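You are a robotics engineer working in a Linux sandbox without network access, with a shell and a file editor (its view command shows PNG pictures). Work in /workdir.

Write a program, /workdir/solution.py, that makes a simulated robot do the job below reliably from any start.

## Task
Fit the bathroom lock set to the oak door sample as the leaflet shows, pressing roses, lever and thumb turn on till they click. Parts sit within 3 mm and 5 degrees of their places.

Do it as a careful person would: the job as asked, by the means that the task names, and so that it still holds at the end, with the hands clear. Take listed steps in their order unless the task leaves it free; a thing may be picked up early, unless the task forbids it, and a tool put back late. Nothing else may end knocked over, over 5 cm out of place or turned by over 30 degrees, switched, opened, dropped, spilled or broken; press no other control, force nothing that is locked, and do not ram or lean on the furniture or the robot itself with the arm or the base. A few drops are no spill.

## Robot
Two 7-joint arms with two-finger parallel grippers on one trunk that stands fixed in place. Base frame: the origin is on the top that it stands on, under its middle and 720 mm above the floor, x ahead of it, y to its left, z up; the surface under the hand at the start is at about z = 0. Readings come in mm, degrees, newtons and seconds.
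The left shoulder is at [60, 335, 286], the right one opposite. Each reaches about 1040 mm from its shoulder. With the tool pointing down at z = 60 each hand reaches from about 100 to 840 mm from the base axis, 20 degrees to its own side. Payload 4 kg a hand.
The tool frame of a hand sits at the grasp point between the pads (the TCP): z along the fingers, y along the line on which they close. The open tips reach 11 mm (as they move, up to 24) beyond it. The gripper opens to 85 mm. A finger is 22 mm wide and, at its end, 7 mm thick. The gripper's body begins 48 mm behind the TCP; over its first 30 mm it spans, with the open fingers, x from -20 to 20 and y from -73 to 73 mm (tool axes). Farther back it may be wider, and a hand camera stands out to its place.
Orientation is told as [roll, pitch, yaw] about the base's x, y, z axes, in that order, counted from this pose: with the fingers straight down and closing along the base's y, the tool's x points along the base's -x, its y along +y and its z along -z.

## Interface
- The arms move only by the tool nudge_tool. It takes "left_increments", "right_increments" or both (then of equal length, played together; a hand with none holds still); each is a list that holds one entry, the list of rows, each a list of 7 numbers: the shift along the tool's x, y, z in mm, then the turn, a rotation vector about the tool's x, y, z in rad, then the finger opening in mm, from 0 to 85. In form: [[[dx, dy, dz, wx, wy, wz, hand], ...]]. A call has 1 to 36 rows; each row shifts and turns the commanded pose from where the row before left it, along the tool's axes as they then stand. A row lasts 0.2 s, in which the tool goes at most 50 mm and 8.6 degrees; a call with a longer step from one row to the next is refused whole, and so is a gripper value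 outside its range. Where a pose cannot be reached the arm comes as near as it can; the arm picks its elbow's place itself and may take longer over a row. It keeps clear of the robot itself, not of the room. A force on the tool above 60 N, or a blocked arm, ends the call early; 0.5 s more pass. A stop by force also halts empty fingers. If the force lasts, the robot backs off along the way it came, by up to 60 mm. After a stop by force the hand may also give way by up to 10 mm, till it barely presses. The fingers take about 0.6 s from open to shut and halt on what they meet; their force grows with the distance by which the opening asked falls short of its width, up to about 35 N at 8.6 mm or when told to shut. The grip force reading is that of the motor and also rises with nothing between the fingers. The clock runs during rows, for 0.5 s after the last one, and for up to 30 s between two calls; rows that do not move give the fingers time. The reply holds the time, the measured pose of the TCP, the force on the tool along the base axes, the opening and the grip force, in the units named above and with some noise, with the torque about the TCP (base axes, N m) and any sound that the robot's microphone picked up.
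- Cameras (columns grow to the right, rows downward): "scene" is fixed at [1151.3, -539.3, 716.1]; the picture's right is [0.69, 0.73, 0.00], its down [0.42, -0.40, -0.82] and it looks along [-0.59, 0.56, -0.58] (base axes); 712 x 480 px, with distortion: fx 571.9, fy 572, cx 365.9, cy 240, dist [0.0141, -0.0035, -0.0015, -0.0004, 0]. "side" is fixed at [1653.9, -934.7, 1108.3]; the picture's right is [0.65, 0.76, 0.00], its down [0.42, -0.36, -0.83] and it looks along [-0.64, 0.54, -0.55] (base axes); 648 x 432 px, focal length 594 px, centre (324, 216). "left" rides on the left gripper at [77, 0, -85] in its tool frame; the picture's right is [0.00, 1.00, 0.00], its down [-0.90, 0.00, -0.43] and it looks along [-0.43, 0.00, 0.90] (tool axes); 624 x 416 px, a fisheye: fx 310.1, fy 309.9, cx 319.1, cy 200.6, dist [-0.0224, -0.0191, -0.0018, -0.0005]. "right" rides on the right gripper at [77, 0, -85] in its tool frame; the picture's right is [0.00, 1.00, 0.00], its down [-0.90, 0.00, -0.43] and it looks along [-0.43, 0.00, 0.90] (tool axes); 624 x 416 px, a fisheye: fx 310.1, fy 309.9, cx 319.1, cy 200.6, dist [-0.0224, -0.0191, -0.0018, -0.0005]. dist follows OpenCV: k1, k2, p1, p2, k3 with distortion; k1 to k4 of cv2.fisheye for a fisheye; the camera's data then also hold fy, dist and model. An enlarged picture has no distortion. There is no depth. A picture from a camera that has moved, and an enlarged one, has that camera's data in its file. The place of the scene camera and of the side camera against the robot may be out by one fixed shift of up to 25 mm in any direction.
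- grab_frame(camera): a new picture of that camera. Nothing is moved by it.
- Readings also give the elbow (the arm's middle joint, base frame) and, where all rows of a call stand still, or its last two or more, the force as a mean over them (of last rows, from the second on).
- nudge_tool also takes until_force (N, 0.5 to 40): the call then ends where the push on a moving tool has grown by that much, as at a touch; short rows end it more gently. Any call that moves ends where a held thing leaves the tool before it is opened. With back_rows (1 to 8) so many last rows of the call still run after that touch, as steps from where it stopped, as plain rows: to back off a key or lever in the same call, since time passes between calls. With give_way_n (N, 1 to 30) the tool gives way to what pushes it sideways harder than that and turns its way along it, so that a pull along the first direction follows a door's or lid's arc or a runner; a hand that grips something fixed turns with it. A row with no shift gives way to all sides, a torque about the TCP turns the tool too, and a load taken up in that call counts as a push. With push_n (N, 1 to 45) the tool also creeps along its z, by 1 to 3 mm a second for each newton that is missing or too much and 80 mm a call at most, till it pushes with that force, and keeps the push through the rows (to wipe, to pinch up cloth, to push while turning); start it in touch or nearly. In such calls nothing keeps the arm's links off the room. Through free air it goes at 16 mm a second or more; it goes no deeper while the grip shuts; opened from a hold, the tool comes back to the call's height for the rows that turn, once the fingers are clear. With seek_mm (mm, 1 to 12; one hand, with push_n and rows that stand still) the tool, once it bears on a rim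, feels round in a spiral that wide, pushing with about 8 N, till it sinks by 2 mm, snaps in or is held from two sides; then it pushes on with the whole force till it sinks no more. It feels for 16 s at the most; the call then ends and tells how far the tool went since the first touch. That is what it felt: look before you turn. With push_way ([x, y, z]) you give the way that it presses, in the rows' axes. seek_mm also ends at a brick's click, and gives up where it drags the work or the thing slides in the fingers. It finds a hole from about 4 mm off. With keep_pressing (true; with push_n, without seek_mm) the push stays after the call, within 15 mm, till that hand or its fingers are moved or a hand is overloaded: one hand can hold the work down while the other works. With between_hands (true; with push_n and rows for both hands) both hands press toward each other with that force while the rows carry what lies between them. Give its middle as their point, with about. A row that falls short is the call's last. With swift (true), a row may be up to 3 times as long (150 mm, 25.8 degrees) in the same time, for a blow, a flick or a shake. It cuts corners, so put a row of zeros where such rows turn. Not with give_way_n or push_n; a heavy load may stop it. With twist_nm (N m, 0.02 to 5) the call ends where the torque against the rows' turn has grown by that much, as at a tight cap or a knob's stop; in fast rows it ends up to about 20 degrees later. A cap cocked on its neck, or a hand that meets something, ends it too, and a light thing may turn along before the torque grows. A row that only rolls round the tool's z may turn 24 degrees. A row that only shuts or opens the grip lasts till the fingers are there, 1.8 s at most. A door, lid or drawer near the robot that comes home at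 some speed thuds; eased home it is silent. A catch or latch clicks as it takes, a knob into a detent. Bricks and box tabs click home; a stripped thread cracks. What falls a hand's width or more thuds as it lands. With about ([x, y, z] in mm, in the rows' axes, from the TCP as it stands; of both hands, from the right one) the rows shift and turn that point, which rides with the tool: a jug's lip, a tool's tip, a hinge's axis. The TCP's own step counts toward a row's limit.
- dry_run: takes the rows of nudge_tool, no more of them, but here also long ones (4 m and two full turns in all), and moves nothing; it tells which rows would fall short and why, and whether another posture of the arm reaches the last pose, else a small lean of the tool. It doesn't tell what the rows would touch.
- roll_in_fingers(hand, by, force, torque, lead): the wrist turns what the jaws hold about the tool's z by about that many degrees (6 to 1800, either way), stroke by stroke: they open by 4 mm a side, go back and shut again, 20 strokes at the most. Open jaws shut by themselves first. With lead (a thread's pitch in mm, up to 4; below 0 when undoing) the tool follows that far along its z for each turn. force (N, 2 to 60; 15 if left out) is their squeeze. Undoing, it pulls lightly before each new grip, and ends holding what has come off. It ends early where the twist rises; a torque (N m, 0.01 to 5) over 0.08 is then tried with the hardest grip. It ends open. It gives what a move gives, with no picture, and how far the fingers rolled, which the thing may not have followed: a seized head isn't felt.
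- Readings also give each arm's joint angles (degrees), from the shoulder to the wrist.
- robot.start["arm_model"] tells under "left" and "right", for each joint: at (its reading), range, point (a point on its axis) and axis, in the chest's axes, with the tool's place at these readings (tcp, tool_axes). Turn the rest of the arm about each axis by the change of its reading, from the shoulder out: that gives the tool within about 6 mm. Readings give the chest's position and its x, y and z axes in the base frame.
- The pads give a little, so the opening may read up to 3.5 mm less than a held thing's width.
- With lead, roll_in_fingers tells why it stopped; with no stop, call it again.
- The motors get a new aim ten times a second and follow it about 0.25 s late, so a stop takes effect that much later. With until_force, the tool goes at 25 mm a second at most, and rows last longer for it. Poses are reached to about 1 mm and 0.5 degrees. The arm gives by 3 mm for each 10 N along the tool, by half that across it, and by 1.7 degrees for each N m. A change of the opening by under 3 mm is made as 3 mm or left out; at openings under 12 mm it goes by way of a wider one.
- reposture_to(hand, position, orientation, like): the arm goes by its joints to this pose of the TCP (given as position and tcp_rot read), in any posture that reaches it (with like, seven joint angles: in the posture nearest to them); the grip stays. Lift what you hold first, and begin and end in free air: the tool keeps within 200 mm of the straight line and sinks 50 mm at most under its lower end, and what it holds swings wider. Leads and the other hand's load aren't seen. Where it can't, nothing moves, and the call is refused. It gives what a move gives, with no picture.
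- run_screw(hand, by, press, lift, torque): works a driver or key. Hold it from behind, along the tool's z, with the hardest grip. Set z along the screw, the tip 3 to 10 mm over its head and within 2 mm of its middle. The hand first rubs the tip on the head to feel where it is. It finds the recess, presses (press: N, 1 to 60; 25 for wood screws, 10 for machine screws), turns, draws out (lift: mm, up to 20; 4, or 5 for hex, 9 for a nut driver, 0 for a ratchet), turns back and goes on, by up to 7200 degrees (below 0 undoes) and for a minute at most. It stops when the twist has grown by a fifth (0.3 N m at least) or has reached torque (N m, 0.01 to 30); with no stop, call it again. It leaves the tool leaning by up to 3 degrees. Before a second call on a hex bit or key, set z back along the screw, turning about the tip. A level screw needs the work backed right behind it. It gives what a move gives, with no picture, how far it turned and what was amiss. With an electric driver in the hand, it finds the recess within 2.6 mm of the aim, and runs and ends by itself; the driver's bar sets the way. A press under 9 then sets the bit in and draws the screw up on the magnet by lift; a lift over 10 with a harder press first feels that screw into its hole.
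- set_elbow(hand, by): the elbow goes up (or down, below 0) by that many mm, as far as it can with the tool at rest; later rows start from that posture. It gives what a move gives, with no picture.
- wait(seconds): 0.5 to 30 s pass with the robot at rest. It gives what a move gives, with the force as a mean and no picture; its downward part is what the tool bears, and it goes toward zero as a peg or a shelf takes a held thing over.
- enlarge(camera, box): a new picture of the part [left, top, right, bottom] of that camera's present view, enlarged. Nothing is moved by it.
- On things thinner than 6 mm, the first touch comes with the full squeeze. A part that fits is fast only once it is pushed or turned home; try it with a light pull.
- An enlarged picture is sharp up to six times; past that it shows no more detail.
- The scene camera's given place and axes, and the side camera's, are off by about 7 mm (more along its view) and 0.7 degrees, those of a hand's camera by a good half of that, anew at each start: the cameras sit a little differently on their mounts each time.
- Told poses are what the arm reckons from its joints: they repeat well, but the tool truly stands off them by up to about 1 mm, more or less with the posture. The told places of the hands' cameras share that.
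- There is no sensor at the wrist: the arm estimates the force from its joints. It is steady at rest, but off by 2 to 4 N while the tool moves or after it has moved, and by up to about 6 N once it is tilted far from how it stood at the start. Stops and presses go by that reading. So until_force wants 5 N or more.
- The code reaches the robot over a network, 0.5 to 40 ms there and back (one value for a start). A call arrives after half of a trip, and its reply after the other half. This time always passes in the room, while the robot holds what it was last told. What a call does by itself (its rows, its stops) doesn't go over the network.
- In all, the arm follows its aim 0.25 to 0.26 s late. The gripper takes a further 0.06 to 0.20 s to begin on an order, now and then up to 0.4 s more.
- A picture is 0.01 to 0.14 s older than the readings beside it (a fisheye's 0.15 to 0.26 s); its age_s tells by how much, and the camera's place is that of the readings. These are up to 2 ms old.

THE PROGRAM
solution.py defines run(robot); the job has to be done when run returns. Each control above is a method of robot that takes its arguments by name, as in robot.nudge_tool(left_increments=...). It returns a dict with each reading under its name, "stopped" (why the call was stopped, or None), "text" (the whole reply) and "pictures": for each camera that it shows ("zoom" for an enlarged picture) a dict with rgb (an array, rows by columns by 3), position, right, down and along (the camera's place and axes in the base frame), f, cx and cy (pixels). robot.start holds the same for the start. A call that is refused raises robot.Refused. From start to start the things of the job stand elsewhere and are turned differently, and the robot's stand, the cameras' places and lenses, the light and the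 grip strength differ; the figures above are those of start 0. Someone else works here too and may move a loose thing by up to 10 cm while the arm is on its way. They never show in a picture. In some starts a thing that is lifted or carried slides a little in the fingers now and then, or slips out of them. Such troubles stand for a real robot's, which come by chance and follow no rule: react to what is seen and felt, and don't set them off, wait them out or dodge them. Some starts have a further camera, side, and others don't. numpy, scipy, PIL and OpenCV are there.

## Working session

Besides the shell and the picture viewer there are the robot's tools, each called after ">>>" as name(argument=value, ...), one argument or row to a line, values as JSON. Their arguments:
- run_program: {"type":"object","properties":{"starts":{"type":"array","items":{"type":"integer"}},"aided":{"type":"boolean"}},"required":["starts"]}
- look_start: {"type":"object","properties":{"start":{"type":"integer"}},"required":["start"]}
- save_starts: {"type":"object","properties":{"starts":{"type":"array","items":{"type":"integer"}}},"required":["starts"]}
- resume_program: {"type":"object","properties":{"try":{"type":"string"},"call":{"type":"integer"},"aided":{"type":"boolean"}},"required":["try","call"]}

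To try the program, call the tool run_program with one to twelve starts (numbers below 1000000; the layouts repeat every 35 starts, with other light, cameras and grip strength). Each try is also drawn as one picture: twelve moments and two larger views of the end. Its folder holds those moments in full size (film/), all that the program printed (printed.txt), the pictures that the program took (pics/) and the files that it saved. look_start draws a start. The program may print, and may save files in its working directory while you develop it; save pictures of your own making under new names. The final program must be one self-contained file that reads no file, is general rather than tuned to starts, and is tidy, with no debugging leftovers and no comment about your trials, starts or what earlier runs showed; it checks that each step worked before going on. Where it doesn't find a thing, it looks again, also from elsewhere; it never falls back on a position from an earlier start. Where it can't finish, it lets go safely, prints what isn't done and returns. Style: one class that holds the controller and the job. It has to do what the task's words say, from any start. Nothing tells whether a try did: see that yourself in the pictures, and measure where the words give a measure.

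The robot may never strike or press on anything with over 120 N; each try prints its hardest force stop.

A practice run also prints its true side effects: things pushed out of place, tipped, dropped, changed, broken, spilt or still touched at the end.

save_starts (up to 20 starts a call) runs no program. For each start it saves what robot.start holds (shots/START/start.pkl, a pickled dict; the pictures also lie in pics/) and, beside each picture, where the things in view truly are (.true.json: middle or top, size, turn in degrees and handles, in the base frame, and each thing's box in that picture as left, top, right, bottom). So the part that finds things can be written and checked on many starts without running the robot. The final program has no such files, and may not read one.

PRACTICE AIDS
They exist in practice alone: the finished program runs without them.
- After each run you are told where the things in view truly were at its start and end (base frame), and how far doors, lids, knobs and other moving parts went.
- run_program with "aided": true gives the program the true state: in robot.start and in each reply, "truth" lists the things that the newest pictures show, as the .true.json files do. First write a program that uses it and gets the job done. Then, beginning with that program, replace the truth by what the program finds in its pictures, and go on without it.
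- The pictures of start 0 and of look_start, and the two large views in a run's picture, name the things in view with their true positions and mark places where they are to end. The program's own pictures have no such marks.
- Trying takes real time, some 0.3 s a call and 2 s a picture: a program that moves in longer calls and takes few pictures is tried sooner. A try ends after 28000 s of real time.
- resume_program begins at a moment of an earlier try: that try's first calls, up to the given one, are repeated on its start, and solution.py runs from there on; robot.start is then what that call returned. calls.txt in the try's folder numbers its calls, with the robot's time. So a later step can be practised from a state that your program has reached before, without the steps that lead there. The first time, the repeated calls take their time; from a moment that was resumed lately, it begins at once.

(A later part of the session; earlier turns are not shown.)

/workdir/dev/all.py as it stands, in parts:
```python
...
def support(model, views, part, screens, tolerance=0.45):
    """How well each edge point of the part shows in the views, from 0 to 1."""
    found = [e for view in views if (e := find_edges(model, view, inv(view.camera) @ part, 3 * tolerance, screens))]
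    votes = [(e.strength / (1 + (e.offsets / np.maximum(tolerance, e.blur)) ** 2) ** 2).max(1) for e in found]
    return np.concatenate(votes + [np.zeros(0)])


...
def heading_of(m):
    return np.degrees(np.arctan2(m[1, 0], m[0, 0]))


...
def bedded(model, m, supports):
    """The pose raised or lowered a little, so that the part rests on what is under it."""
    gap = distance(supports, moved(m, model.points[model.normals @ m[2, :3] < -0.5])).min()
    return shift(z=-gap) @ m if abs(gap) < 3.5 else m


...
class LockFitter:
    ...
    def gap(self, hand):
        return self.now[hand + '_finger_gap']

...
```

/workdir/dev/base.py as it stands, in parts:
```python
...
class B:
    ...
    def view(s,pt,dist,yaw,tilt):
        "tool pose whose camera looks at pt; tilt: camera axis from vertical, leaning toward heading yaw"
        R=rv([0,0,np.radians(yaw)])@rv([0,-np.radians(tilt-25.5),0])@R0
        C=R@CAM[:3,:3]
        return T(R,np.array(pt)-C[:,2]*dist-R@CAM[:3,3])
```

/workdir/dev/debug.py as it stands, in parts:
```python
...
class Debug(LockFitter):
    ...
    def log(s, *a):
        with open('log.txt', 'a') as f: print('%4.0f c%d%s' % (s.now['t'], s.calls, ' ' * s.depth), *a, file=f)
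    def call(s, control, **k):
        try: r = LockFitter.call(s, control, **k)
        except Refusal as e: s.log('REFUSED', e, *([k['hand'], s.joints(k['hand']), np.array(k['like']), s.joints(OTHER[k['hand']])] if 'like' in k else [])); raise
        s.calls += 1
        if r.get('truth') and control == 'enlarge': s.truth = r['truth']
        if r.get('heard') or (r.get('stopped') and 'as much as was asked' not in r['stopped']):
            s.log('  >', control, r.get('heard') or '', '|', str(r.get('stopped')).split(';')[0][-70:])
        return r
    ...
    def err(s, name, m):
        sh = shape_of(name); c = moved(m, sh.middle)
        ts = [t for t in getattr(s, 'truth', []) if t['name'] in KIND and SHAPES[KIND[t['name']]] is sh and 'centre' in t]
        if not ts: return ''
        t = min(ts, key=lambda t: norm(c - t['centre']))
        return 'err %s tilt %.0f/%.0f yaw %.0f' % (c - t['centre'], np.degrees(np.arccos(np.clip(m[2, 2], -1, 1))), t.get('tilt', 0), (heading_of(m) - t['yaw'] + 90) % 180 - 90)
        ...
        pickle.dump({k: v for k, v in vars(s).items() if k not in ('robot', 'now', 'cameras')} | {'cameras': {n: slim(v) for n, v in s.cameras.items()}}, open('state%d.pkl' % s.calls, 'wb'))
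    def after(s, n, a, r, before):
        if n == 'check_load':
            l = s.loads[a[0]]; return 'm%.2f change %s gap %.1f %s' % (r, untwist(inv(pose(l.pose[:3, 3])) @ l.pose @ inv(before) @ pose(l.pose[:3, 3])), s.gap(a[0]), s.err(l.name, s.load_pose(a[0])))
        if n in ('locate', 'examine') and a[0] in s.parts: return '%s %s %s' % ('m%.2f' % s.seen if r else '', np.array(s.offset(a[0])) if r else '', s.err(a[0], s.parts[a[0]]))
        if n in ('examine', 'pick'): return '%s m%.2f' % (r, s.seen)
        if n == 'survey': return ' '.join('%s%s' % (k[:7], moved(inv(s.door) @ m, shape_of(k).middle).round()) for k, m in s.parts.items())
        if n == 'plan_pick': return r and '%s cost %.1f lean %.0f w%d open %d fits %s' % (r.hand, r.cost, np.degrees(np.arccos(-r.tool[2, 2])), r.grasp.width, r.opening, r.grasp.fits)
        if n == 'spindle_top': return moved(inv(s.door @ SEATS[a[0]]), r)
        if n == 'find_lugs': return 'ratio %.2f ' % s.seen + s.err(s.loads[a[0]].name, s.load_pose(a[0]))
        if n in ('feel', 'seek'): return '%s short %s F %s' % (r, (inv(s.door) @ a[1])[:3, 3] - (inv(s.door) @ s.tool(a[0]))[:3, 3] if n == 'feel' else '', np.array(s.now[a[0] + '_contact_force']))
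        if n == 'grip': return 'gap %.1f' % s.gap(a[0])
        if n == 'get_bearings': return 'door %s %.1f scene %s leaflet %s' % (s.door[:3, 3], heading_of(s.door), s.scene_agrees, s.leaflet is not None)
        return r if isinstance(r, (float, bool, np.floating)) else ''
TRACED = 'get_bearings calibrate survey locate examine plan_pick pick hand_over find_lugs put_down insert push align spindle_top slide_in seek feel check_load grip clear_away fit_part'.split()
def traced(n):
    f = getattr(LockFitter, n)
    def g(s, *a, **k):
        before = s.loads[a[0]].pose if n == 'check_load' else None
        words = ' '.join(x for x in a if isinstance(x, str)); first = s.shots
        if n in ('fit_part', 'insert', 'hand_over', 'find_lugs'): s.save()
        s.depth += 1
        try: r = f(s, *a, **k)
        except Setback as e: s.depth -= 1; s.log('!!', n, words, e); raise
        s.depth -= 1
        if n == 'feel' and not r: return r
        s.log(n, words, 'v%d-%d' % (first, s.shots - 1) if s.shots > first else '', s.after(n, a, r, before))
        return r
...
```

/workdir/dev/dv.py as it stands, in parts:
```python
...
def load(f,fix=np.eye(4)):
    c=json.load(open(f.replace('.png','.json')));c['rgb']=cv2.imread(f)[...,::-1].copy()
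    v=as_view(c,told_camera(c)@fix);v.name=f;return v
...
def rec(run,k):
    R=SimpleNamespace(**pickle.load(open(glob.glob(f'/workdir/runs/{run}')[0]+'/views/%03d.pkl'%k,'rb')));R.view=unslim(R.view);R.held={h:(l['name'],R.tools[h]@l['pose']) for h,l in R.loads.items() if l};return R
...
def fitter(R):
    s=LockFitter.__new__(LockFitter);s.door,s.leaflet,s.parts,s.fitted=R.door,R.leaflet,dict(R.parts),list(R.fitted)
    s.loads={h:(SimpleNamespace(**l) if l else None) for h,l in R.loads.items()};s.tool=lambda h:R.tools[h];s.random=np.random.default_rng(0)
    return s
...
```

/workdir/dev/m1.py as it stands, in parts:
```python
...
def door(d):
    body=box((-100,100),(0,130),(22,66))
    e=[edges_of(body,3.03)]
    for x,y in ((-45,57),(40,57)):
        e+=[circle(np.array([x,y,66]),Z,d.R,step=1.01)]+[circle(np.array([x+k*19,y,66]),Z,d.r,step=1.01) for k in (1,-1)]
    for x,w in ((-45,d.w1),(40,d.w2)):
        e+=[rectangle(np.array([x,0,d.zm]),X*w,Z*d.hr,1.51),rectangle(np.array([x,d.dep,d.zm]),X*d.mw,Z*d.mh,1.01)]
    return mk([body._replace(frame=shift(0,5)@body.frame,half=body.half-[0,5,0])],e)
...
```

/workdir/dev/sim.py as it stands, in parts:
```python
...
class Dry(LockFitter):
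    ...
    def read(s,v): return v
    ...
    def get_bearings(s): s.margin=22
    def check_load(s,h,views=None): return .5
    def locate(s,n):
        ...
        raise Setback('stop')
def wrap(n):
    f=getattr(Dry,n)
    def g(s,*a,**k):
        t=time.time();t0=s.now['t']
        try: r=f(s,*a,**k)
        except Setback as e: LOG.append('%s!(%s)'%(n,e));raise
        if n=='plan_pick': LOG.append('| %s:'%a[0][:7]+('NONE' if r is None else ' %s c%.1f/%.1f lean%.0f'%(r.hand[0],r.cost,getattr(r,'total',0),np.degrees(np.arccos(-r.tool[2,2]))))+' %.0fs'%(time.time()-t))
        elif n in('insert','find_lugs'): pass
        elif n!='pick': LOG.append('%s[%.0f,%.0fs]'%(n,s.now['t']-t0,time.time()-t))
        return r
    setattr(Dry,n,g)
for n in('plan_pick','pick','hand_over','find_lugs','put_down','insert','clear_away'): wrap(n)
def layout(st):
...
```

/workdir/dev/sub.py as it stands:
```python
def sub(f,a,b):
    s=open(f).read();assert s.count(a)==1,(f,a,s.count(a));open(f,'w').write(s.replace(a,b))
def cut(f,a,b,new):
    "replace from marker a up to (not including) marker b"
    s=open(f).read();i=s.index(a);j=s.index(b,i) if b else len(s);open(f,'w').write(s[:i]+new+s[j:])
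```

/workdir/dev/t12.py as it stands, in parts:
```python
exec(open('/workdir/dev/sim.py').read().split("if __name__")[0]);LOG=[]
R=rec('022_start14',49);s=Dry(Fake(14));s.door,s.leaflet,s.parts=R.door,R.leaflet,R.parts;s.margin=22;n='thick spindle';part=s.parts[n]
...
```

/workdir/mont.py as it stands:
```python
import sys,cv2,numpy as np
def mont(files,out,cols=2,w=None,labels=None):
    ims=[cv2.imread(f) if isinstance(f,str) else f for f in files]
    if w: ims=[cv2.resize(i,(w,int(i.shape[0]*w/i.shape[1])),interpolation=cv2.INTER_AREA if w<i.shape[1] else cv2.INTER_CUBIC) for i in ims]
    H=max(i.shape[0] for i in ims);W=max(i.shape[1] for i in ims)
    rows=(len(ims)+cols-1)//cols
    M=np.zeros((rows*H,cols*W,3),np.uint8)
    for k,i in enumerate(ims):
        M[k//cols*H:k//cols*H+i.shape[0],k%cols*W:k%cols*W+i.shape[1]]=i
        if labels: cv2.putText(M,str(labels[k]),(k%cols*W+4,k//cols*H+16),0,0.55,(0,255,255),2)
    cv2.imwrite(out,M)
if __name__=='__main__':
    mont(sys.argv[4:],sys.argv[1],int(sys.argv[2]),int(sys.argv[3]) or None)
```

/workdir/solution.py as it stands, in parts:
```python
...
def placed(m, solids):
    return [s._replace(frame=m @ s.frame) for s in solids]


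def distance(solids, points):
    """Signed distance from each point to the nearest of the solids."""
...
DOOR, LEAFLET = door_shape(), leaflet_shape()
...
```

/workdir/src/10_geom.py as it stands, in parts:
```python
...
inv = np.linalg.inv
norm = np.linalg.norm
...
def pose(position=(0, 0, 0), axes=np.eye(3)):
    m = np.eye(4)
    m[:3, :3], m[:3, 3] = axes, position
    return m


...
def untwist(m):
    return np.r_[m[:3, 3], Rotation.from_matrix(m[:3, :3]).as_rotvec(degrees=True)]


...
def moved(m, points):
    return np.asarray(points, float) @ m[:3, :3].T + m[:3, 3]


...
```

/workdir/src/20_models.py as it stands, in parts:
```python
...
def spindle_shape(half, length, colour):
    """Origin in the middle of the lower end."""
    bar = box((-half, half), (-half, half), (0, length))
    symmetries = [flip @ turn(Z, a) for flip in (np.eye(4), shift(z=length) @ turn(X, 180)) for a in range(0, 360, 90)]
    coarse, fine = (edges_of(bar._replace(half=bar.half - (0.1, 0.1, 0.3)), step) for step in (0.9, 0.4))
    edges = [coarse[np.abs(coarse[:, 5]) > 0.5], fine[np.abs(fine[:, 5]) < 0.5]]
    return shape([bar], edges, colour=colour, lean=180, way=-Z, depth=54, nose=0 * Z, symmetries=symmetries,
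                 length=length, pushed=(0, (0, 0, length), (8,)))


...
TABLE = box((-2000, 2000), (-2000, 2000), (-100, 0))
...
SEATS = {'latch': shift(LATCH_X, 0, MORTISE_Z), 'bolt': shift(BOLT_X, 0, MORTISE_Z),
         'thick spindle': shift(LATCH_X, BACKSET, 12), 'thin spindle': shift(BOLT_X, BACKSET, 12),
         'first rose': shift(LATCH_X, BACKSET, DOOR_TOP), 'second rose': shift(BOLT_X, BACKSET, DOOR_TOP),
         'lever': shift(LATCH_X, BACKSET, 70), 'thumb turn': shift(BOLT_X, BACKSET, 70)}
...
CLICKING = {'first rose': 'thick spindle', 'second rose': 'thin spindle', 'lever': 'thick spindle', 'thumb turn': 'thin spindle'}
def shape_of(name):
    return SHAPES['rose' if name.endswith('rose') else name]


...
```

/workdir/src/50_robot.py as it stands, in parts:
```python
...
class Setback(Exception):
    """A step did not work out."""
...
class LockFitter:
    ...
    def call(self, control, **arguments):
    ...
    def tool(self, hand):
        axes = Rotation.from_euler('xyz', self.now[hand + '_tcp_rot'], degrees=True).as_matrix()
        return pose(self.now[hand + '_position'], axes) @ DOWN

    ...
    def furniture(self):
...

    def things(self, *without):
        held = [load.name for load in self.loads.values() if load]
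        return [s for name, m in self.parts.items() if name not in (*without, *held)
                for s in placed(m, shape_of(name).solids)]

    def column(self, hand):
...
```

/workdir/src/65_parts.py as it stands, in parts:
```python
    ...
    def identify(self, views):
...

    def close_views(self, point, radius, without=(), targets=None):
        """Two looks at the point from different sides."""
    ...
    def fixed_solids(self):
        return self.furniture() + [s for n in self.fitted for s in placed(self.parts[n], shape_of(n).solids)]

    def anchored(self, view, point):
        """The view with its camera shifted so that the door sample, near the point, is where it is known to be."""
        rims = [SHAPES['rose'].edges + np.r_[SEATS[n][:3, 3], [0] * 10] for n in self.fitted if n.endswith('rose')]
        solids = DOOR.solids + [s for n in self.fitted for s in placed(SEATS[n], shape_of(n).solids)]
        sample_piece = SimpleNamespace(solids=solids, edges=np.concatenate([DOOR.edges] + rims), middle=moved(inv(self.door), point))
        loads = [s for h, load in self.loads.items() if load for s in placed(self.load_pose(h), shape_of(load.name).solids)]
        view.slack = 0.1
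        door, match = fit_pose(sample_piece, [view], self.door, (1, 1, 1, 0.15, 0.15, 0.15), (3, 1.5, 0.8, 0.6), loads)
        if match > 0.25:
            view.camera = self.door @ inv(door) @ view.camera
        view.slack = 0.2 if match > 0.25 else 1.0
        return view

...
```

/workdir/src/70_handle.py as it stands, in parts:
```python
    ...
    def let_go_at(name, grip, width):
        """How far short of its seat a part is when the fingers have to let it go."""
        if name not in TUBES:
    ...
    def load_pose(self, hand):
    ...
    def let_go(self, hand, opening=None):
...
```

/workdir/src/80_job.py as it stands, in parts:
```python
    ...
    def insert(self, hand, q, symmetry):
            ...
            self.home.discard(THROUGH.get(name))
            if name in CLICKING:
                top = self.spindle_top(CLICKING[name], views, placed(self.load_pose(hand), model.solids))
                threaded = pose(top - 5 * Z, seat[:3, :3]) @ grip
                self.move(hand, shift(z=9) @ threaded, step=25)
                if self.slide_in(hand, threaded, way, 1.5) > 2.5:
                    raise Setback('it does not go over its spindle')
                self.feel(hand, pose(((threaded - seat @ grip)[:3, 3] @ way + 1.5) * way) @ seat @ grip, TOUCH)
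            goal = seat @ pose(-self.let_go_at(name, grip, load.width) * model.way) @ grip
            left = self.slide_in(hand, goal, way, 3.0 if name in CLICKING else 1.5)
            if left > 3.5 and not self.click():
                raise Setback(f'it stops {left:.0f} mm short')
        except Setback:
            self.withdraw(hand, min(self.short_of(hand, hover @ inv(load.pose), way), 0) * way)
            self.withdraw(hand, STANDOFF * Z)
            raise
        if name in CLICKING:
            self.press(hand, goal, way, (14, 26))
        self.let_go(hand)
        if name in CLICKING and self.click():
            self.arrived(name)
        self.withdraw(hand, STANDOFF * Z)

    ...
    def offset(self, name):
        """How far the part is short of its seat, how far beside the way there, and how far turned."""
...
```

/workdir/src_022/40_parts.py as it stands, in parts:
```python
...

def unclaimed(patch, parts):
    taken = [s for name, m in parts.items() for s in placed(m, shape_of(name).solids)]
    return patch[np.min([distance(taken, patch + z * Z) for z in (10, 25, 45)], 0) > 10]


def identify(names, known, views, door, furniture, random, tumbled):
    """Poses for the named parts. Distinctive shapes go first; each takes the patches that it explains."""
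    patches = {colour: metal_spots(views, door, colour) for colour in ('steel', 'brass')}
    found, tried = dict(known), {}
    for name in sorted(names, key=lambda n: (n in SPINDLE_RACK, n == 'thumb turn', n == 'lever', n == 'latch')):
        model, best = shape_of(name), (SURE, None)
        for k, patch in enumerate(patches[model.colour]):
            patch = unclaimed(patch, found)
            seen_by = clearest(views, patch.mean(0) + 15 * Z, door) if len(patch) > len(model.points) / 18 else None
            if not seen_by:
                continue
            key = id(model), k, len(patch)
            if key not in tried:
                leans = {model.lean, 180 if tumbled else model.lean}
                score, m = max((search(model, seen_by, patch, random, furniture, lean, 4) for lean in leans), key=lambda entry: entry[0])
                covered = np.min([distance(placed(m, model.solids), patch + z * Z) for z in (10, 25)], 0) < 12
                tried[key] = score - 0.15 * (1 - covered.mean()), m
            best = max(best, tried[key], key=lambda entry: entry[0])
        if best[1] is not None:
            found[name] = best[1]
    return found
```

```bash
cd /workdir && cat > /tmp/e.py <<'EOF'
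exec(open('dev/sub.py').read())
sub('src/20_models.py',"pushed=(0, (0, 0, length), (8,))","pushed=(0, (0, 0, length), (12,))")
sub('src/80_job.py',"""            goal = seat @ pose(-self.let_go_at(name, grip, load.width) * model.way) @ grip
            left =""","""            released = seat @ pose(-self.let_go_at(name, grip, load.width) * model.way)
            goal = released @ grip
            left =""")
sub('src/80_job.py',"""        self.let_go(hand)
        if name in CLICKING and""","""        self.let_go(hand)
        self.parts[name] = pose(-left * way) @ released
        if name in CLICKING and""")
cut('dev/debug.py',"    def after(s","TRACED =",'''    def after(s, n, a, r, before):
        if n == 'check_load':
            l = s.loads[a[0]]; sup = [support(shape_of(l.name), [v], s.load_pose(a[0]), s.fixed_solids()) for v in a[1]]
            return 'sup %s change %s gap %.1f %s' % (' '.join('%.0f/%d' % (x.sum(), len(x)) for x in sup), untwist(inv(pose(l.pose[:3, 3])) @ l.pose @ inv(before) @ pose(l.pose[:3, 3])), s.gap(a[0]), s.err(l.name, s.load_pose(a[0])))
        if n in ('locate', 'examine') and a[0] in s.parts: return '%s %s %s' % ('sc%.2f' % LAST['score'] if n == 'locate' else '', np.array(s.offset(a[0])) if r else '', s.err(a[0], s.parts[a[0]]))
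        if n == 'in_seat': return 'shown %.2f' % r[1]
        if n == 'pick': return 'm%.2f' % LAST['match']
        if n == 'survey': return ' '.join('%s%s' % (k[:7], moved(inv(s.door) @ m, shape_of(k).middle).round()) for k, m in s.parts.items() if k not in s.fitted) + ' ERR ' + ' '.join('%.0f' % norm(eval(e.split(' tilt')[0][4:].replace('[', '"').replace(']', '"') + '.split()', {}) and np.array(e.split('[')[1].split(']')[0].split(), float)) if (e := s.err(k, m)) else '?' for k, m in s.parts.items() if k not in s.fitted)
        if n == 'plan_pick': return r and '%s cost %.1f lean %.0f w%d open %d fits %s' % (r.hand, r.cost, np.degrees(np.arccos(-r.tool[2, 2])), r.grasp.width, r.opening, r.grasp.fits)
        if n == 'spindle_top': return moved(inv(s.door @ SEATS[a[0]]), r)
        if n == 'find_lugs': return s.err(s.loads[a[0]].name, s.load_pose(a[0]))
        if n in ('feel', 'seek'): return '%s %s F %s' % ('%.0fN' % a[2] if n == 'feel' else '', 'short %s' % ((inv(s.door) @ a[1])[:3, 3] - (inv(s.door) @ s.tool(a[0]))[:3, 3]) if n == 'feel' else 'went %s' % ((inv(s.door) @ s.tool(a[0]))[:3, 3] - (inv(s.door) @ before)[:3, 3]), np.array(s.now[a[0] + '_contact_force']))
        if n == 'grip': return 'gap %.1f' % s.gap(a[0])
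        if n == 'push': return 'left %.1f' % s.last_short
        if n == 'get_bearings': return 'door %s %.1f scene %s leaflet %s' % (s.door[:3, 3], heading_of(s.door), s.scene_agrees, s.leaflet is not None)
        return '%.2f' % r if isinstance(r, (float, np.floating)) else r if isinstance(r, bool) else ''
    def short_of(s, *a):
        s.last_short = LockFitter.short_of(s, *a); return s.last_short
LAST = dict(match=0, score=0)
real_fit_pose, real_settle = fit_pose, settle
def fit_pose(*a, **k):
    r = real_fit_pose(*a, **k); LAST['match'] = r[1]; return r
def settle(*a, **k):
    r = real_settle(*a, **k); LAST['score'] = max(LAST['score'], r[0]); return r
''')
sub('dev/debug.py',"""norm(eval(e.split(' tilt')[0][4:].replace('[', '"').replace(']', '"') + '.split()', {}) and np.array(e.split('[')[1].split(']')[0].split(), float))""","""norm(np.array(e.split('[')[1].split(']')[0].split(), float))""")
sub('dev/debug.py',"locate examine plan_pick","locate examine in_seat plan_pick")
sub('dev/debug.py',"        before = s.loads[a[0]].pose if n == 'check_load' else None","        before = s.loads[a[0]].pose if n == 'check_load' else s.tool(a[0]) if n == 'seek' else None\n        if n == 'locate': LAST['score'] = 0")
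sub('dev/debug.py',"""        s.calls += 1
        if r.get('truth')""","""        except Setback as e: s.calls += 1; s.log('  > LOST', control, str(s.now.get('heard')), e); raise
        s.calls += 1
        if r.get('truth')""")
# sim
cut('dev/sim.py',"    def check_load(","def wrap(n):",'''    def check_load(s,h,views=None): pass
    def locate(s,n):
        s.parts[n]=bedded(shape_of(n),s.parts[n],s.furniture()+[TABLE])
        s.close_views(moved(s.parts[n],shape_of(n).middle),60,[n])
    def holds(s,h,w): return True
    def grip(s,h,n,part,g):
        LockFitter.grip(s,h,n,part,g);s.robot.r[h+'_finger_gap']=g.width;s.now=s.robot.r;s.openings[h]=g.width
    def press(s,h,goal,way,forces):
        if not s.loads[h] or not s.loads[h].name.endswith('rose'): s.sounds.append('snap')
    def probe(s,h,goal,near=2.):
        LockFitter.probe(s,h,goal,near);return 7. if near==9 else 0.
    def short_of(s,h,goal,way): return max(0.,LockFitter.short_of(s,h,goal,way))
    def survey(s): raise Setback('survey')
    def recover(s,n):
        raise Setback('stop')
''')
sub('dev/sim.py',"'insert','clear_away')","'insert','clear_away','push')")
EOF
python /tmp/e.py; export OMP_NUM_THREADS=1 OPENBLAS_NUM_THREADS=1; (python dev/sim.py 0 2 3 5 8 11 12 > /tmp/s1.txt 2>&1 &  python dev/sim.py 14 19 22 24 26 30 > /tmp/s2.txt 2>&1; wait); cat /tmp/s1.txt /tmp/s2.txt | cut -c1-900
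```

```text
The lock set is fitted.
0 T=582 cpu=25 | latch: l c1.1/0.0 lean3 0s w3.2/0.9 push[16,0s] | bolt: l c0.5/0.0 lean4 0s w2.7/0.9 push[18,1s] | thick s: r c0.5/0.0 lean1 0s w4.1/0.5 push[18,0s] push[9,0s] | thin sp: r c0.5/0.0 lean0 0s w1.6/0.8 push[14,1s] push[9,0s] | first r: r c1.7/0.0 lean10 1s w4.3/0.4 push[19,1s] | second : l c1.3/0.0 lean17 1s w2.8/0.7 push[14,0s] | lever: l c1.3/0.0 lean7 1s hand_over[19,0s] w2.0/0.8 | thumb t: l c0.9/0.0 lean1 1s hand_over[18,0s] w1.9/0.8
The lock set is fitted.
2 T=555 cpu=21 | latch: l c0.6/0.0 lean4 0s w3.7/0.9 push[17,0s] | bolt: l c0.8/0.0 lean12 0s w2.7/0.9 push[18,1s] | thick s: r c0.5/0.0 lean0 0s w1.7/0.8 push[14,0s] push[9,0s] | thin sp: l c0.5/0.0 lean0 0s w1.6/0.8 push[15,0s] push[9,0s] | first r: r c0.2/0.0 lean0 1s w4.2/0.5 push[19,0s] | second : l c1.1/0.0 lean10 1s w2.2/0.9 push[17,0s] | lever: l c5.3/0.0 lean37 0s hand_over[19,0s] w2.0/0.8 | thumb t: r c0.6/0.0 lean4 1s hand_over[18,0s] w1.6/0.9
The lock set is fitted.
3 T=572 cpu=22 | latch: l c1.7/0.0 lean6 0s w3.2/0.9 push[17,0s] | bolt: r c1.7/0.0 lean9 0s w2.2/0.8 push[16,0s] | thick s: r c0.5/0.0 lean0 0s w3.5/0.7 push[16,0s] push[9,0s] | thin sp: r c0.5/0.0 lean1 0s w2.0/0.8 push[15,0s] push[9,0s] | first r: r c0.4/0.0 lean0 1s w3.2/0.6 push[19,0s] | second : l c0.9/0.0 lean10 1s w2.2/0.8 push[16,0s] | lever: l c4.3/0.0 lean13 1s hand_over[17,0s] w2.1/0.8 | thumb t: l c0.9/0.0 lean4 1s hand_over[19,0s] w1.6/0.8
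lever: survey
stop
Not fitted: lever, thumb turn
5 T=435 cpu=13 | latch: r c0.9/0.0 lean4 0s w3.5/0.9 push[14,0s] | bolt: l c1.0/0.0 lean9 0s w4.1/0.8 push[17,0s] | thick s: l c0.7/0.0 lean0 0s w2.7/0.8 push[16,0s] push[9,0s] | thin sp: l c1.5/0.0 lean12 0s w1.8/0.8 push[16,0s] push[9,0s] | first r: r c0.5/0.0 lean0 1s w3.6/0.9 push[14,0s] | second : l c1.4/0.0 lean10 1s w3.7/0.5 push[13,0s]
The lock set is fitted.
8 T=572 cpu=23 | latch: l c0.4/0.0 lean4 0s w3.8/0.9 push[18,0s] | bolt: r c2.7/0.0 lean6 0s w2.1/0.8 push[15,0s] | thick s: r c0.5/0.0 lean0 0s w1.7/0.8 push[16,1s] push[9,0s] | thin sp: l c0.5/0.0 lean0 0s w1.4/0.9 push[17,0s] push[9,0s] | first r: r c0.2/0.0 lean0 1s w2.3/0.9 push[16,1s] | second : r c0.2/0.0 lean0 1s w3.3/0.6 push[18,0s] | lever: l c10.2/0.0 lean30 1s hand_over[20,0s] w2.1/0.8 | thumb t: l c1.1/0.0 lean3 1s hand_over[17,0s] w2.0/0.8
The lock set is fitted.
11 T=621 cpu=22 | latch: l c1.3/0.0 lean4 0s w3.7/0.8 push[16,0s] | bolt: r c3.0/0.0 lean5 1s hand_over[26,1s] w2.8/0.9 push[17,0s] | thick s: r c0.5/0.0 lean0 0s w1.7/0.8 push[16,0s] push[9,0s] | thin sp: l c0.5/0.0 lean0 0s w1.6/0.8 push[15,0s] push[9,0s] | first r: r c0.2/0.0 lean0 1s w3.8/0.5 push[19,0s] | second : l c1.3/0.0 lean20 1s w2.1/0.9 push[16,0s] | lever: l c4.0/0.0 lean21 1s hand_over[19,0s] w1.9/0.8 | thumb t: r c8.1/0.0 lean47 0s hand_over[25,0s] w1.8/0.8
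The lock set is fitted.
12 T=572 cpu=23 | latch: l c0.5/0.0 lean4 0s w3.7/0.8 push[16,0s] | bolt: r c0.5/0.0 lean4 0s w2.3/0.8 push[16,0s] | thick s: r c0.5/0.0 lean0 0s w1.7/0.8 push[16,1s] push[9,0s] | thin sp: l c0.4/0.0 lean0 0s w1.4/0.9 push[17,0s] push[9,0s] | first r: r c2.0/0.0 lean19 0s w3.6/0.5 push[20,1s] | second : r c0.3/0.0 lean0 1s w4.2/0.5 push[17,0s] | lever: l c1.3/0.0 lean4 1s hand_over[21,0s] w2.3/0.8 | thumb t: r c2.4/0.0 lean2 1s hand_over[20,0s] w1.6/0.9
The lock set is fitted.
14 T=598 cpu=22 | latch: r c0.4/0.0 lean4 0s w1.8/0.8 push[17,0s] | bolt: r c1.6/0.0 lean4 0s w2.3/0.8 push[15,0s] | thick s: r c0.5/0.0 lean0 0s w1.6/0.8 push[16,0s] push[9,0s] | thin sp: l c0.5/0.0 lean0 0s w1.5/0.9 push[15,0s] push[9,0s] | first r: r c0.2/0.0 lean0 1s w3.8/0.4 push[16,0s] | second : l c0.9/0.0 lean10 1s w1.9/0.9 push[15,0s] | lever: l c0.7/0.0 lean11 1s hand_over[20,0s] w2.3/0.8 | thumb t: r c1.1/0.0 lean6 1s hand_over[22,0s] w1.6/0.9
The lock set is fitted.
19 T=553 cpu=25 | latch: l c2.0/0.0 lean9 0s w3.4/0.8 push[19,1s] | bolt: l c0.9/0.0 lean4 0s w2.8/0.9 push[17,1s] | thick s: r c0.5/0.0 lean0 0s w1.7/0.8 push[16,1s] push[9,0s] | thin sp: l c0.4/0.0 lean0 0s w1.6/0.8 push[15,0s] push[9,0s] | first r: r c0.4/0.0 lean0 1s w2.3/0.9 push[17,0s] | second : r c0.3/0.0 lean0 1s w2.5/0.9 push[15,0s] | lever: l c1.2/0.0 lean4 2s hand_over[19,0s] w1.9/0.8 | thumb t: l c3.1/0.0 lean28 0s hand_over[18,0s] w1.6/0.8
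The lock set is fitted.
22 T=597 cpu=25 | latch: r c3.7/0.0 lean17 2s hand_over[22,1s] w1.3/0.9 push[14,0s] | bolt: l c1.0/0.0 lean4 0s w1.5/0.9 push[14,0s] | thick s: r c0.5/0.0 lean0 0s w4.3/0.7 push[14,0s] push[9,0s] | thin sp: r c0.6/0.0 lean1 0s w3.2/0.7 push[14,0s] push[9,0s] | first r: l c0.4/0.0 lean0 1s w2.0/0.9 push[13,0s] | second : l c0.2/0.0 lean0 1s w2.3/0.8 push[14,0s] | lever: r c0.7/0.0 lean3 1s hand_over[17,0s] w1.4/0.9 | thumb t: r c2.6/0.0 lean1 2s hand_over[24,1s] w1.3/0.9
The lock set is fitted.
24 T=636 cpu=25 | latch: l c0.5/0.0 lean1 0s w3.7/0.8 push[16,0s] | bolt: r c1.2/0.0 lean4 0s w2.3/0.8 push[16,0s] | thick s: r c0.5/0.0 lean0 0s w1.7/0.8 push[16,1s] push[9,0s] | thin sp: l c0.5/0.0 lean0 0s w1.4/0.9 push[17,0s] push[9,0s] | first r: l c1.1/0.0 lean10 1s w2.3/0.9 push[16,0s] | second : r c0.4/0.0 lean0 1s w4.0/0.6 push[18,0s] | lever: l c6.3/0.0 lean43 0s put_down[10,0s] | lever: l c0.7/0.0 lean5 1s hand_over[20,0s] w2.0/0.8 | thumb t: r c6.2/0.0 lean18 1s put_down[9,0s] | thumb t: r c2.2/0.0 lean4 1s hand_over[18,0s] w1.6/0.9
The lock set is fitted.
26 T=606 cpu=23 | latch: r c1.0/0.0 lean4 0s w1.7/0.8 push[16,1s] | bolt: l c5.9/0.0 lean16 1s hand_over[26,0s] w2.2/0.8 push[15,0s] | thick s: r c0.5/0.0 lean1 0s w1.6/0.8 push[16,0s] push[9,0s] | thin sp: l c0.4/0.0 lean1 0s w1.5/0.9 push[15,0s] push[9,0s] | first r: r c0.2/0.0 lean0 1s w3.7/0.5 push[18,0s] | second : l c0.4/0.0 lean0 1s w2.9/0.8 push[14,0s] | lever: r c1.3/0.0 lean4 1s hand_over[21,0s] w1.8/0.9 | thumb t: r c2.5/0.0 lean9 1s hand_over[20,0s] w1.6/0.9
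The lock set is fitted.
30 T=565 cpu=25 | latch: r c1.1/0.0 lean1 1s hand_over[20,0s] w3.4/0.8 push[16,0s] | bolt: l c0.4/0.0 lean4 0s w2.7/0.9 push[17,1s] | thick s: r c0.5/0.0 lean0 0s w1.7/0.8 push[15,1s] push[9,0s] | thin sp: l c0.4/0.0 lean0 0s w1.6/0.8 push[15,0s] push[9,0s] | first r: r c0.2/0.0 lean0 1s w2.4/0.9 push[17,1s] | second : r c0.2/0.0 lean0 1s w2.3/0.9 push[15,0s] | lever: l c3.9/0.0 lean18 1s hand_over[20,0s] w2.3/0.8 | thumb t: l c0.4/0.0 lean2 1s hand_over[18,0s] w1.6/0.8
```

```bash
cd /workdir && cat > /tmp/e.py <<'EOF'
exec(open('dev/sub.py').read())
sub('src/40_parts.py',"""def unclaimed(patch, parts):
    taken = [s for name, m in parts.items() for s in placed(m, shape_of(name).solids)]
    return patch[np.min([distance(taken, patch + z * Z) for z in (10, 25, 45)], 0) > 10]
""","""def solids_of(parts):
    return [s for name, m in parts.items() for s in placed(m, shape_of(name).solids)]


def unclaimed(patch, parts):
    return patch[np.min([distance(solids_of(parts), patch + z * Z) for z in (10, 25, 45)], 0) > 10]
""")
sub('src/40_parts.py',"""            best = max(best, tried[key], key=lambda entry: entry[0])
""","""            if (distance(solids_of(found), moved(tried[key][1], model.points)) < 1).mean() < 0.25:
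                best = max(best, tried[key], key=lambda entry: entry[0])
""")
sub('src/50_robot.py',"""        return [s for name, m in self.parts.items() if name not in (*without, *held)
                for s in placed(m, shape_of(name).solids)]
""","""        return solids_of({name: m for name, m in self.parts.items() if name not in (*without, *held)})
""")
sub('src/65_parts.py',"return self.furniture() + [s for n in self.fitted for s in placed(self.parts[n], shape_of(n).solids)]","return self.furniture() + solids_of({name: self.parts[name] for name in self.fitted})")
sub('src/65_parts.py',"solids = DOOR.solids + [s for n in self.fitted for s in placed(SEATS[n], shape_of(n).solids)]","solids = DOOR.solids + solids_of({name: SEATS[name] for name in self.fitted})")
EOF
python /tmp/e.py; ./build.sh dev/debug.py; python -c "import solution" && python -m pyflakes solution.py 2>&1 | head
```

```text
python3.13: No module named pyflakes
```

>>> run_program(
  starts=[0,1,2,3,4,6,7,8,9,10,12,14],
  aided=true,
)

```text
start 0: the program did not end by itself; ended at 87 s after 56 calls; force stops 0; side effects: none; picture: runs/023_start0/film.png
truly, at the start (base frame, mm): tubular latch middle [304.0, -29.0, 11.0], turned 103.0 degrees; thick spindle middle [105.0, 115.0, 46.0], turned 0.0 degrees; tubular bolt middle [168.0, -47.0, 10.0], turned 21.0 degrees; thin spindle middle [105.0, 50.0, 42.0], turned 0.0 degrees; door rose middle [780.0, -72.0, 9.0], turned 76.0 degrees; door rose middle [635.0, 165.0, 10.0], turned -174.0 degrees; lever handle middle [724.0, 96.0, 24.0], turned 8.0 degrees; thumb turn middle [488.0, -36.0, 10.0], turned 153.0 degrees
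truly, at the end (base frame, mm): tubular latch middle [304.0, -29.0, 11.0], turned 103.0 degrees; thick spindle middle [105.0, 115.0, 46.0], turned 0.0 degrees; tubular bolt middle [168.0, -47.0, 10.0], turned 21.0 degrees; thin spindle middle [105.0, 50.0, 42.0], turned 0.0 degrees; door rose middle [780.0, -72.0, 9.0], turned 76.0 degrees; door rose middle [635.0, 165.0, 10.0], turned -174.0 degrees; lever handle middle [724.0, 96.0, 24.0], turned 8.0 degrees; thumb turn middle [488.0, -36.0, 10.0], turned 153.0 degrees; step ladder middle [430.0, 650.0, 175.0], turned 90.0 degrees

start 1: the program ran to its end; ended at 1094 s after 461 calls; force stops 0; side effects: none; picture: runs/023_start1/film.png
truly, at the start (base frame, mm): tubular latch middle [417.0, -88.0, 11.0], turned 147.0 degrees; thick spindle middle [155.0, 115.0, 46.0], turned 0.0 degrees; tubular bolt middle [225.0, -121.0, 10.0], turned -108.0 degrees; thin spindle middle [155.0, 50.0, 42.0], turned 0.0 degrees; door rose middle [540.0, -60.0, 9.0], turned 18.0 degrees; door rose middle [675.0, 120.0, 14.0], turned 0.0 degrees; lever handle middle [803.0, -2.0, 23.0], turned -89.0 degrees; thumb turn middle [683.0, -42.0, 10.0], turned -45.0 degrees; lock set leaflet middle [793.0, 280.0, 133.0], turned -4.0 degrees
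truly, at the end (base frame, mm): tubular latch middle [435.0, 81.0, 44.0], turned 0.0 degrees; thick spindle middle [435.0, 107.0, 52.0], turned 0.0 degrees; tubular bolt middle [520.0, 86.0, 44.0], turned 0.0 degrees; thin spindle middle [520.0, 107.0, 48.0], turned 90.0 degrees; door rose middle [435.0, 107.0, 66.0], turned 0.0 degrees; door rose middle [520.0, 107.0, 66.0], turned 1.0 degrees; lever handle middle [435.0, 159.0, 95.0], turned 0.0 degrees; thumb turn middle [520.0, 107.0, 87.0], turned -180.0 degrees
The lock set is fitted.

start 2: the program ran to its end; ended at 1387 s after 580 calls; force stops 0; side effects: none; picture: runs/023_start2/film.png
truly, at the start (base frame, mm): tubular latch middle [291.0, -149.0, 11.0], turned 27.0 degrees; thick spindle middle [155.0, 115.0, 46.0], turned 0.0 degrees; tubular bolt middle [311.0, 96.0, 20.0], turned 94.0 degrees; thin spindle middle [155.0, 50.0, 42.0], turned 0.0 degrees; door rose middle [541.0, 23.0, 9.0], turned -160.0 degrees; door rose middle [583.0, -162.0, 9.0], turned -67.0 degrees; lever handle middle [901.0, 42.0, 10.0], turned 73.0 degrees; thumb turn middle [617.0, -57.0, 10.0], turned -161.0 degrees
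truly, at the end (base frame, mm): tubular latch middle [435.0, 81.0, 44.0], turned 0.0 degrees; thick spindle middle [155.0, 115.0, 46.0], turned 0.0 degrees; tubular bolt middle [520.0, 86.0, 44.0], turned 0.0 degrees; thin spindle middle [155.0, 50.0, 42.0], turned 0.0 degrees; door rose middle [541.0, 23.0, 9.0], turned -160.0 degrees; door rose middle [583.0, -162.0, 9.0], turned -67.0 degrees; lever handle middle [901.0, 42.0, 10.0], turned 73.0 degrees; thumb turn middle [617.0, -57.0, 10.0], turned -161.0 degrees; step ladder middle [480.0, 650.0, 175.0], turned 90.0 degrees
bolt: the bolt has slipped out of the fingers
thick spindle: the thick spindle has slipped out of the fingers
thick spindle: it is no longer where it was
thick spindle: it is no longer where it was
thick spindle: it is no longer where it was
thick spindle: it is nowhere to be seen
thick spindle: it is nowhere to be seen
thick spindle: it is nowhere to be seen
thick spindle: it is nowhere to be seen
thick spindle: it is no longer where it was
thick spindle: it is no longer where it was
thick spindle: it is no longer where it was
thick spindle: it is nowhere to be seen
The thick spindle could not be fitted.
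Not fitted: thick spindle, thin spindle, first rose, second rose, lever, thumb turn

start 3: the program ran to its end; ended at 1080 s after 458 calls; force stops 0; side effects: none; picture: runs/023_start3/film.png
truly, at the start (base frame, mm): tubular latch middle [118.0, -37.0, 11.0], turned 87.0 degrees; thick spindle middle [105.0, 115.0, 46.0], turned 0.0 degrees; tubular bolt middle [235.0, 152.0, 13.0], turned 0.0 degrees; thin spindle middle [105.0, 50.0, 42.0], turned 0.0 degrees; door rose middle [442.0, 211.0, 9.0], turned 151.0 degrees; door rose middle [463.0, -100.0, 9.0], turned 89.0 degrees; lever handle middle [826.0, 125.0, 18.0], turned -76.0 degrees; thumb turn middle [639.0, 105.0, 24.0], turned 116.0 degrees; step ladder middle [430.0, 650.0, 175.0], turned 90.0 degrees; lock set leaflet middle [780.0, 307.0, 133.0], turned 0.0 degrees
truly, at the end (base frame, mm): tubular latch middle [385.0, 81.0, 44.0], turned 0.0 degrees; thick spindle middle [385.0, 107.0, 52.0], turned 0.0 degrees; tubular bolt middle [470.0, 86.0, 44.0], turned 0.0 degrees; thin spindle middle [470.0, 107.0, 48.0], turned -90.0 degrees; door rose middle [470.0, 107.0, 66.0], turned 0.0 degrees; door rose middle [385.0, 107.0, 66.0], turned 179.0 degrees; lever handle middle [385.0, 159.0, 95.0], turned 0.0 degrees; thumb turn middle [470.0, 107.0, 87.0], turned -180.0 degrees; step ladder middle [430.0, 650.0, 175.0], turned 90.0 degrees
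The lock set is fitted.

start 4: the simulator could not run this start; take another

start 6: the program did not end by itself; ended at 93 s after 58 calls; force stops 0; side effects: none; picture: runs/023_start6/film.png
truly, at the start (base frame, mm): tubular latch middle [251.0, -41.0, 11.0], turned -48.0 degrees; thick spindle middle [105.0, 115.0, 46.0], turned 0.0 degrees; tubular bolt middle [270.0, 146.0, 14.0], turned 16.0 degrees; thin spindle middle [105.0, 50.0, 42.0], turned 0.0 degrees; door rose middle [364.0, 210.0, 9.0], turned -20.0 degrees; door rose middle [637.0, -128.0, 9.0], turned 2.0 degrees; lever handle middle [671.0, 44.0, 24.0], turned -106.0 degrees; thumb turn middle [495.0, -45.0, 10.0], turned -21.0 degrees; step ladder middle [430.0, 650.0, 175.0], turned 90.0 degrees; lock set leaflet middle [755.0, 286.0, 133.0], turned -2.0 degrees
truly, at the end (base frame, mm): tubular latch middle [251.0, -41.0, 11.0], turned -48.0 degrees; thick spindle middle [105.0, 115.0, 46.0], turned 0.0 degrees; tubular bolt middle [270.0, 146.0, 14.0], turned 16.0 degrees; thin spindle middle [105.0, 50.0, 42.0], turned 0.0 degrees; door rose middle [364.0, 210.0, 9.0], turned -20.0 degrees; door rose middle [637.0, -128.0, 9.0], turned 2.0 degrees; lever handle middle [671.0, 44.0, 24.0], turned -106.0 degrees; thumb turn middle [495.0, -45.0, 10.0], turned -21.0 degrees; step ladder middle [430.0, 650.0, 175.0], turned 90.0 degrees

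start 7: the simulator could not run this start; take another

start 8: the simulator could not run this start; take another

start 9: the program ran to its end; ended at 1844 s after 784 calls; force stops 0; side effects: none; picture: runs/023_start9/film.png
truly, at the start (base frame, mm): tubular latch middle [108.0, -54.0, 11.0], turned 31.0 degrees; thick spindle middle [155.0, 115.0, 46.0], turned 0.0 degrees; tubular bolt middle [505.0, -23.0, 10.0], turned -171.0 degrees; thin spindle middle [155.0, 50.0, 42.0], turned 0.0 degrees; door rose middle [602.0, -148.0, 9.0], turned 157.0 degrees; door rose middle [587.0, -51.0, 9.0], turned -122.0 degrees; lever handle middle [798.0, 120.0, 17.0], turned 88.0 degrees; thumb turn middle [678.0, 101.0, 24.0], turned 139.0 degrees
truly, at the end (base frame, mm): tubular latch middle [435.0, 81.0, 44.0], turned 0.0 degrees; thick spindle middle [435.0, 107.0, 52.0], turned -90.0 degrees; tubular bolt middle [520.0, 85.0, 44.0], turned 0.0 degrees; thin spindle middle [520.0, 107.0, 48.0], turned 0.0 degrees; door rose middle [520.0, 107.0, 66.0], turned 1.0 degrees; door rose middle [435.0, 107.0, 66.0], turned 0.0 degrees; lever handle middle [435.0, 159.0, 95.0], turned 0.0 degrees; thumb turn middle [520.0, 107.0, 87.0], turned -179.0 degrees; step ladder middle [480.0, 650.0, 175.0], turned 90.0 degrees
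thin spindle: the thin spindle has slipped out of the fingers
thin spindle: it is not where it was
first rose: the first rose has slipped out of the fingers
first rose: the first rose has slipped out of the fingers
first rose: its lugs do not show
first rose: its lugs do not show
first rose: its lugs do not show
first rose: the first rose has slipped out of the fingers
first rose: the first rose has slipped out of the fingers
first rose: its lugs do not show
The lock set is fitted.

start 10: the program did not end by itself; ended at 94 s after 54 calls; force stops 0; side effects: none; picture: runs/023_start10/film.png
truly, at the start (base frame, mm): tubular latch middle [551.0, -64.0, 11.0], turned -75.0 degrees; thick spindle middle [155.0, 115.0, 46.0], turned 0.0 degrees; tubular bolt middle [298.0, 211.0, 10.0], turned 92.0 degrees; thin spindle middle [155.0, 50.0, 42.0], turned 0.0 degrees; door rose middle [653.0, -111.0, 9.0], turned 174.0 degrees; door rose middle [436.0, -36.0, 9.0], turned -46.0 degrees; lever handle middle [829.0, -92.0, 10.0], turned -78.0 degrees; thumb turn middle [739.0, 96.0, 24.0], turned 118.0 degrees; step ladder middle [480.0, 650.0, 175.0], turned 90.0 degrees
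truly, at the end (base frame, mm): tubular latch middle [551.0, -64.0, 11.0], turned -75.0 degrees; thick spindle middle [155.0, 115.0, 46.0], turned 0.0 degrees; tubular bolt middle [298.0, 211.0, 10.0], turned 92.0 degrees; thin spindle middle [155.0, 50.0, 42.0], turned 0.0 degrees; door rose middle [653.0, -111.0, 9.0], turned 174.0 degrees; door rose middle [436.0, -36.0, 9.0], turned -46.0 degrees; lever handle middle [829.0, -92.0, 10.0], turned -78.0 degrees; thumb turn middle [739.0, 96.0, 24.0], turned 118.0 degrees; step ladder middle [480.0, 650.0, 175.0], turned 90.0 degrees

start 12: the program did not end by itself; ended at 92 s after 55 calls; force stops 0; side effects: none; picture: runs/023_start12/film.png
truly, at the start (base frame, mm): tubular latch middle [326.0, -121.0, 11.0], turned 23.0 degrees; thick spindle middle [155.0, 115.0, 46.0], turned 0.0 degrees; tubular bolt middle [487.0, -43.0, 10.0], turned -155.0 degrees; thin spindle middle [155.0, 50.0, 42.0], turned 0.0 degrees; door rose middle [789.0, -28.0, 9.0], turned 120.0 degrees; door rose middle [579.0, -22.0, 9.0], turned 108.0 degrees; lever handle middle [688.0, 116.0, 24.0], turned -160.0 degrees; thumb turn middle [417.0, -5.0, 10.0], turned 30.0 degrees; step ladder middle [480.0, 650.0, 175.0], turned 90.0 degrees; lock set leaflet middle [828.0, 301.0, 133.0], turned 0.0 degrees
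truly, at the end (base frame, mm): tubular latch middle [326.0, -121.0, 11.0], turned 23.0 degrees; thick spindle middle [155.0, 115.0, 46.0], turned 0.0 degrees; tubular bolt middle [487.0, -43.0, 10.0], turned -155.0 degrees; thin spindle middle [155.0, 50.0, 42.0], turned 0.0 degrees; door rose middle [789.0, -28.0, 9.0], turned 120.0 degrees; door rose middle [579.0, -22.0, 9.0], turned 108.0 degrees; lever handle middle [688.0, 116.0, 24.0], turned -160.0 degrees; thumb turn middle [417.0, -5.0, 10.0], turned 30.0 degrees; step ladder middle [480.0, 650.0, 175.0], turned 90.0 degrees

start 14: the program did not end by itself; ended at 115 s after 57 calls; force stops 0; side effects: none; picture: runs/023_start14/film.png
truly, at the start (base frame, mm): tubular latch middle [385.0, -119.0, 11.0], turned -85.0 degrees; thick spindle middle [155.0, 115.0, 46.0], turned 0.0 degrees; tubular bolt middle [65.0, 139.0, 10.0], turned -28.0 degrees; thin spindle middle [155.0, 50.0, 42.0], turned 0.0 degrees; door rose middle [507.0, -26.0, 9.0], turned 46.0 degrees; door rose middle [474.0, 207.0, 9.0], turned 12.0 degrees; lever handle middle [754.0, 130.0, 24.0], turned 100.0 degrees; thumb turn middle [727.0, -36.0, 10.0], turned -132.0 degrees; step ladder middle [480.0, 650.0, 175.0], turned 90.0 degrees; lock set leaflet middle [748.0, 305.0, 133.0], turned -1.0 degrees
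truly, at the end (base frame, mm): tubular latch middle [385.0, -119.0, 11.0], turned -85.0 degrees; thick spindle middle [155.0, 115.0, 46.0], turned 0.0 degrees; tubular bolt middle [65.0, 139.0, 10.0], turned -28.0 degrees; thin spindle middle [155.0, 50.0, 42.0], turned 0.0 degrees; door rose middle [507.0, -26.0, 9.0], turned 46.0 degrees; door rose middle [474.0, 207.0, 9.0], turned 12.0 degrees; lever handle middle [754.0, 130.0, 24.0], turned 100.0 degrees; thumb turn middle [727.0, -36.0, 10.0], turned -132.0 degrees; step ladder middle [480.0, 650.0, 175.0], turned 90.0 degrees
```

```bash
cd /workdir; free -m; cat /sys/fs/cgroup/memory.max /sys/fs/cgroup/memory.peak /sys/fs/cgroup/memory.events 2>/dev/null; for s in 0 6 10 12 14; do echo == $s; tail -3 runs/023_start$s/log.txt | cut -c1-200; tail -5 runs/023_start$s/printed.txt; tail -2 runs/023_start$s/calls.txt | cut -c1-150; done; ls runs/023_start4 runs/023_start0; df -h /workdir /tmp | cat; du -sh runs
```

```text
               total        used        free      shared  buff/cache   available
Mem:            3984         360        3462          13         387        3624
Swap:              0           0           0
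== 0
  30 c18  calibrate right v1-4 0.62
  56 c33  calibrate left v5-8 0.61
55 87.2 s reposture_to
56 87.2 s enlarge
== 6
  32 c20  calibrate right v1-4 0.55
  62 c35  calibrate left v5-8 0.55
57 92.7 s reposture_to
58 92.7 s enlarge
== 10
  33 c16  calibrate right v1-4 0.48
  63 c31  calibrate left v5-8 0.54
53 93.9 s reposture_to
54 93.9 s enlarge
== 12
  30 c17  calibrate right v1-4 0.49
  61 c32  calibrate left v5-8 0.53
54 92.3 s reposture_to
55 92.3 s enlarge
== 14
  40 c20  calibrate right v1-4 0.59
  75 c34  calibrate left v5-8 0.59
56 115.0 s reposture_to
57 115.0 s enlarge
runs/023_start0:
calls.txt
film
film.png
log.txt
pics
printed.txt
solution.py
views

runs/023_start4:
log.txt
pics
printed.txt
solution.py
views
Filesystem      Size  Used Avail Use% Mounted on
/dev/vda        252G  3.6G   78G   5% /
/dev/vda        252G  3.6G   78G   5% /
2.0G	runs
```

```bash
cd /workdir && dmesg 2>/dev/null | tail -5; cat > /tmp/m.py <<'EOF'
exec(open('/workdir/dev/dv.py').read())
import resource
def mem(t): print(t, resource.getrusage(0).ru_maxrss//1024, 'MB', '%.0fs'%time.process_time())
mem('load')
Rs=[rec('023_start1',k) for k in range(10,17)]
print([r.view.rgb.shape for r in Rs],[r.stack for r in Rs])
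R=Rs[0];s=fitter(R);mem('rec')
views=[s.read(r.view) for r in Rs];mem('read')
s.surveys=1
s.identify(views);mem('id')
for v in views: print({k:a.nbytes>>20 for k,a in v.blurs.items()},{k:a.nbytes>>20 for k,a in v.metal.items()})
EOF
export OMP_NUM_THREADS=1 OPENBLAS_NUM_THREADS=1; python /tmp/m.py; for s in 1 2 3 9; do tail -1 runs/023_start$s/log.txt; done
```

```text
load 82 MB 1s
[(624, 624, 3), (624, 624, 3), (624, 624, 3), (624, 624, 3), (624, 624, 3), (624, 624, 3), (481, 712, 3)] [['get_bearings', 'survey'], ['get_bearings', 'survey'], ['get_bearings', 'survey'], ['get_bearings', 'survey'], ['get_bearings', 'survey'], ['get_bearings', 'survey'], ['get_bearings', 'survey']]
rec 94 MB 1s
read 163 MB 2s
id 483 MB 25s
{} {'steel': 2, 'brass': 2}
{0.5: 4, 'edges': 11, ('brass', 4): 2, ('brass', 3): 2, ('brass', 2): 2, ('brass', 1): 2, 0: 4, ('steel', 3): 2, ('steel', 2): 2, ('steel', 1): 2} {'steel': 2, 'brass': 2}
{0.5: 4, 'edges': 11, ('brass', 4): 2, ('brass', 3): 2, ('brass', 2): 2, ('brass', 1): 2, 0: 4, ('steel', 3): 2, ('steel', 2): 2, ('steel', 1): 2, ('steel', 4): 2} {'steel': 2, 'brass': 2}
{0.5: 4, 'edges': 11, ('brass', 4): 2, ('brass', 3): 2, ('brass', 2): 2, ('brass', 1): 2, 0: 4, ('steel', 4): 2, ('steel', 3): 2, ('steel', 2): 2, ('steel', 1): 2} {'steel': 2, 'brass': 2}
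{0.5: 4, 'edges': 11, ('brass', 2): 2, ('brass', 1): 2, 0: 4, ('brass', 3): 2, ('steel', 3): 2, ('steel', 2): 2, ('steel', 1): 2, ('steel', 4): 2} {'steel': 2, 'brass': 2}
{0.5: 4, 'edges': 11, ('brass', 3): 2, ('brass', 2): 2, ('brass', 1): 2, 0: 4, ('steel', 4): 2, ('steel', 3): 2, ('steel', 2): 2, ('steel', 1): 2} {'steel': 2, 'brass': 2}
{} {'steel': 2, 'brass': 2}
1094 c458 END cpu 226
1387 c580 END cpu 421
1080 c458 END cpu 222
1844 c781 END cpu 405
```

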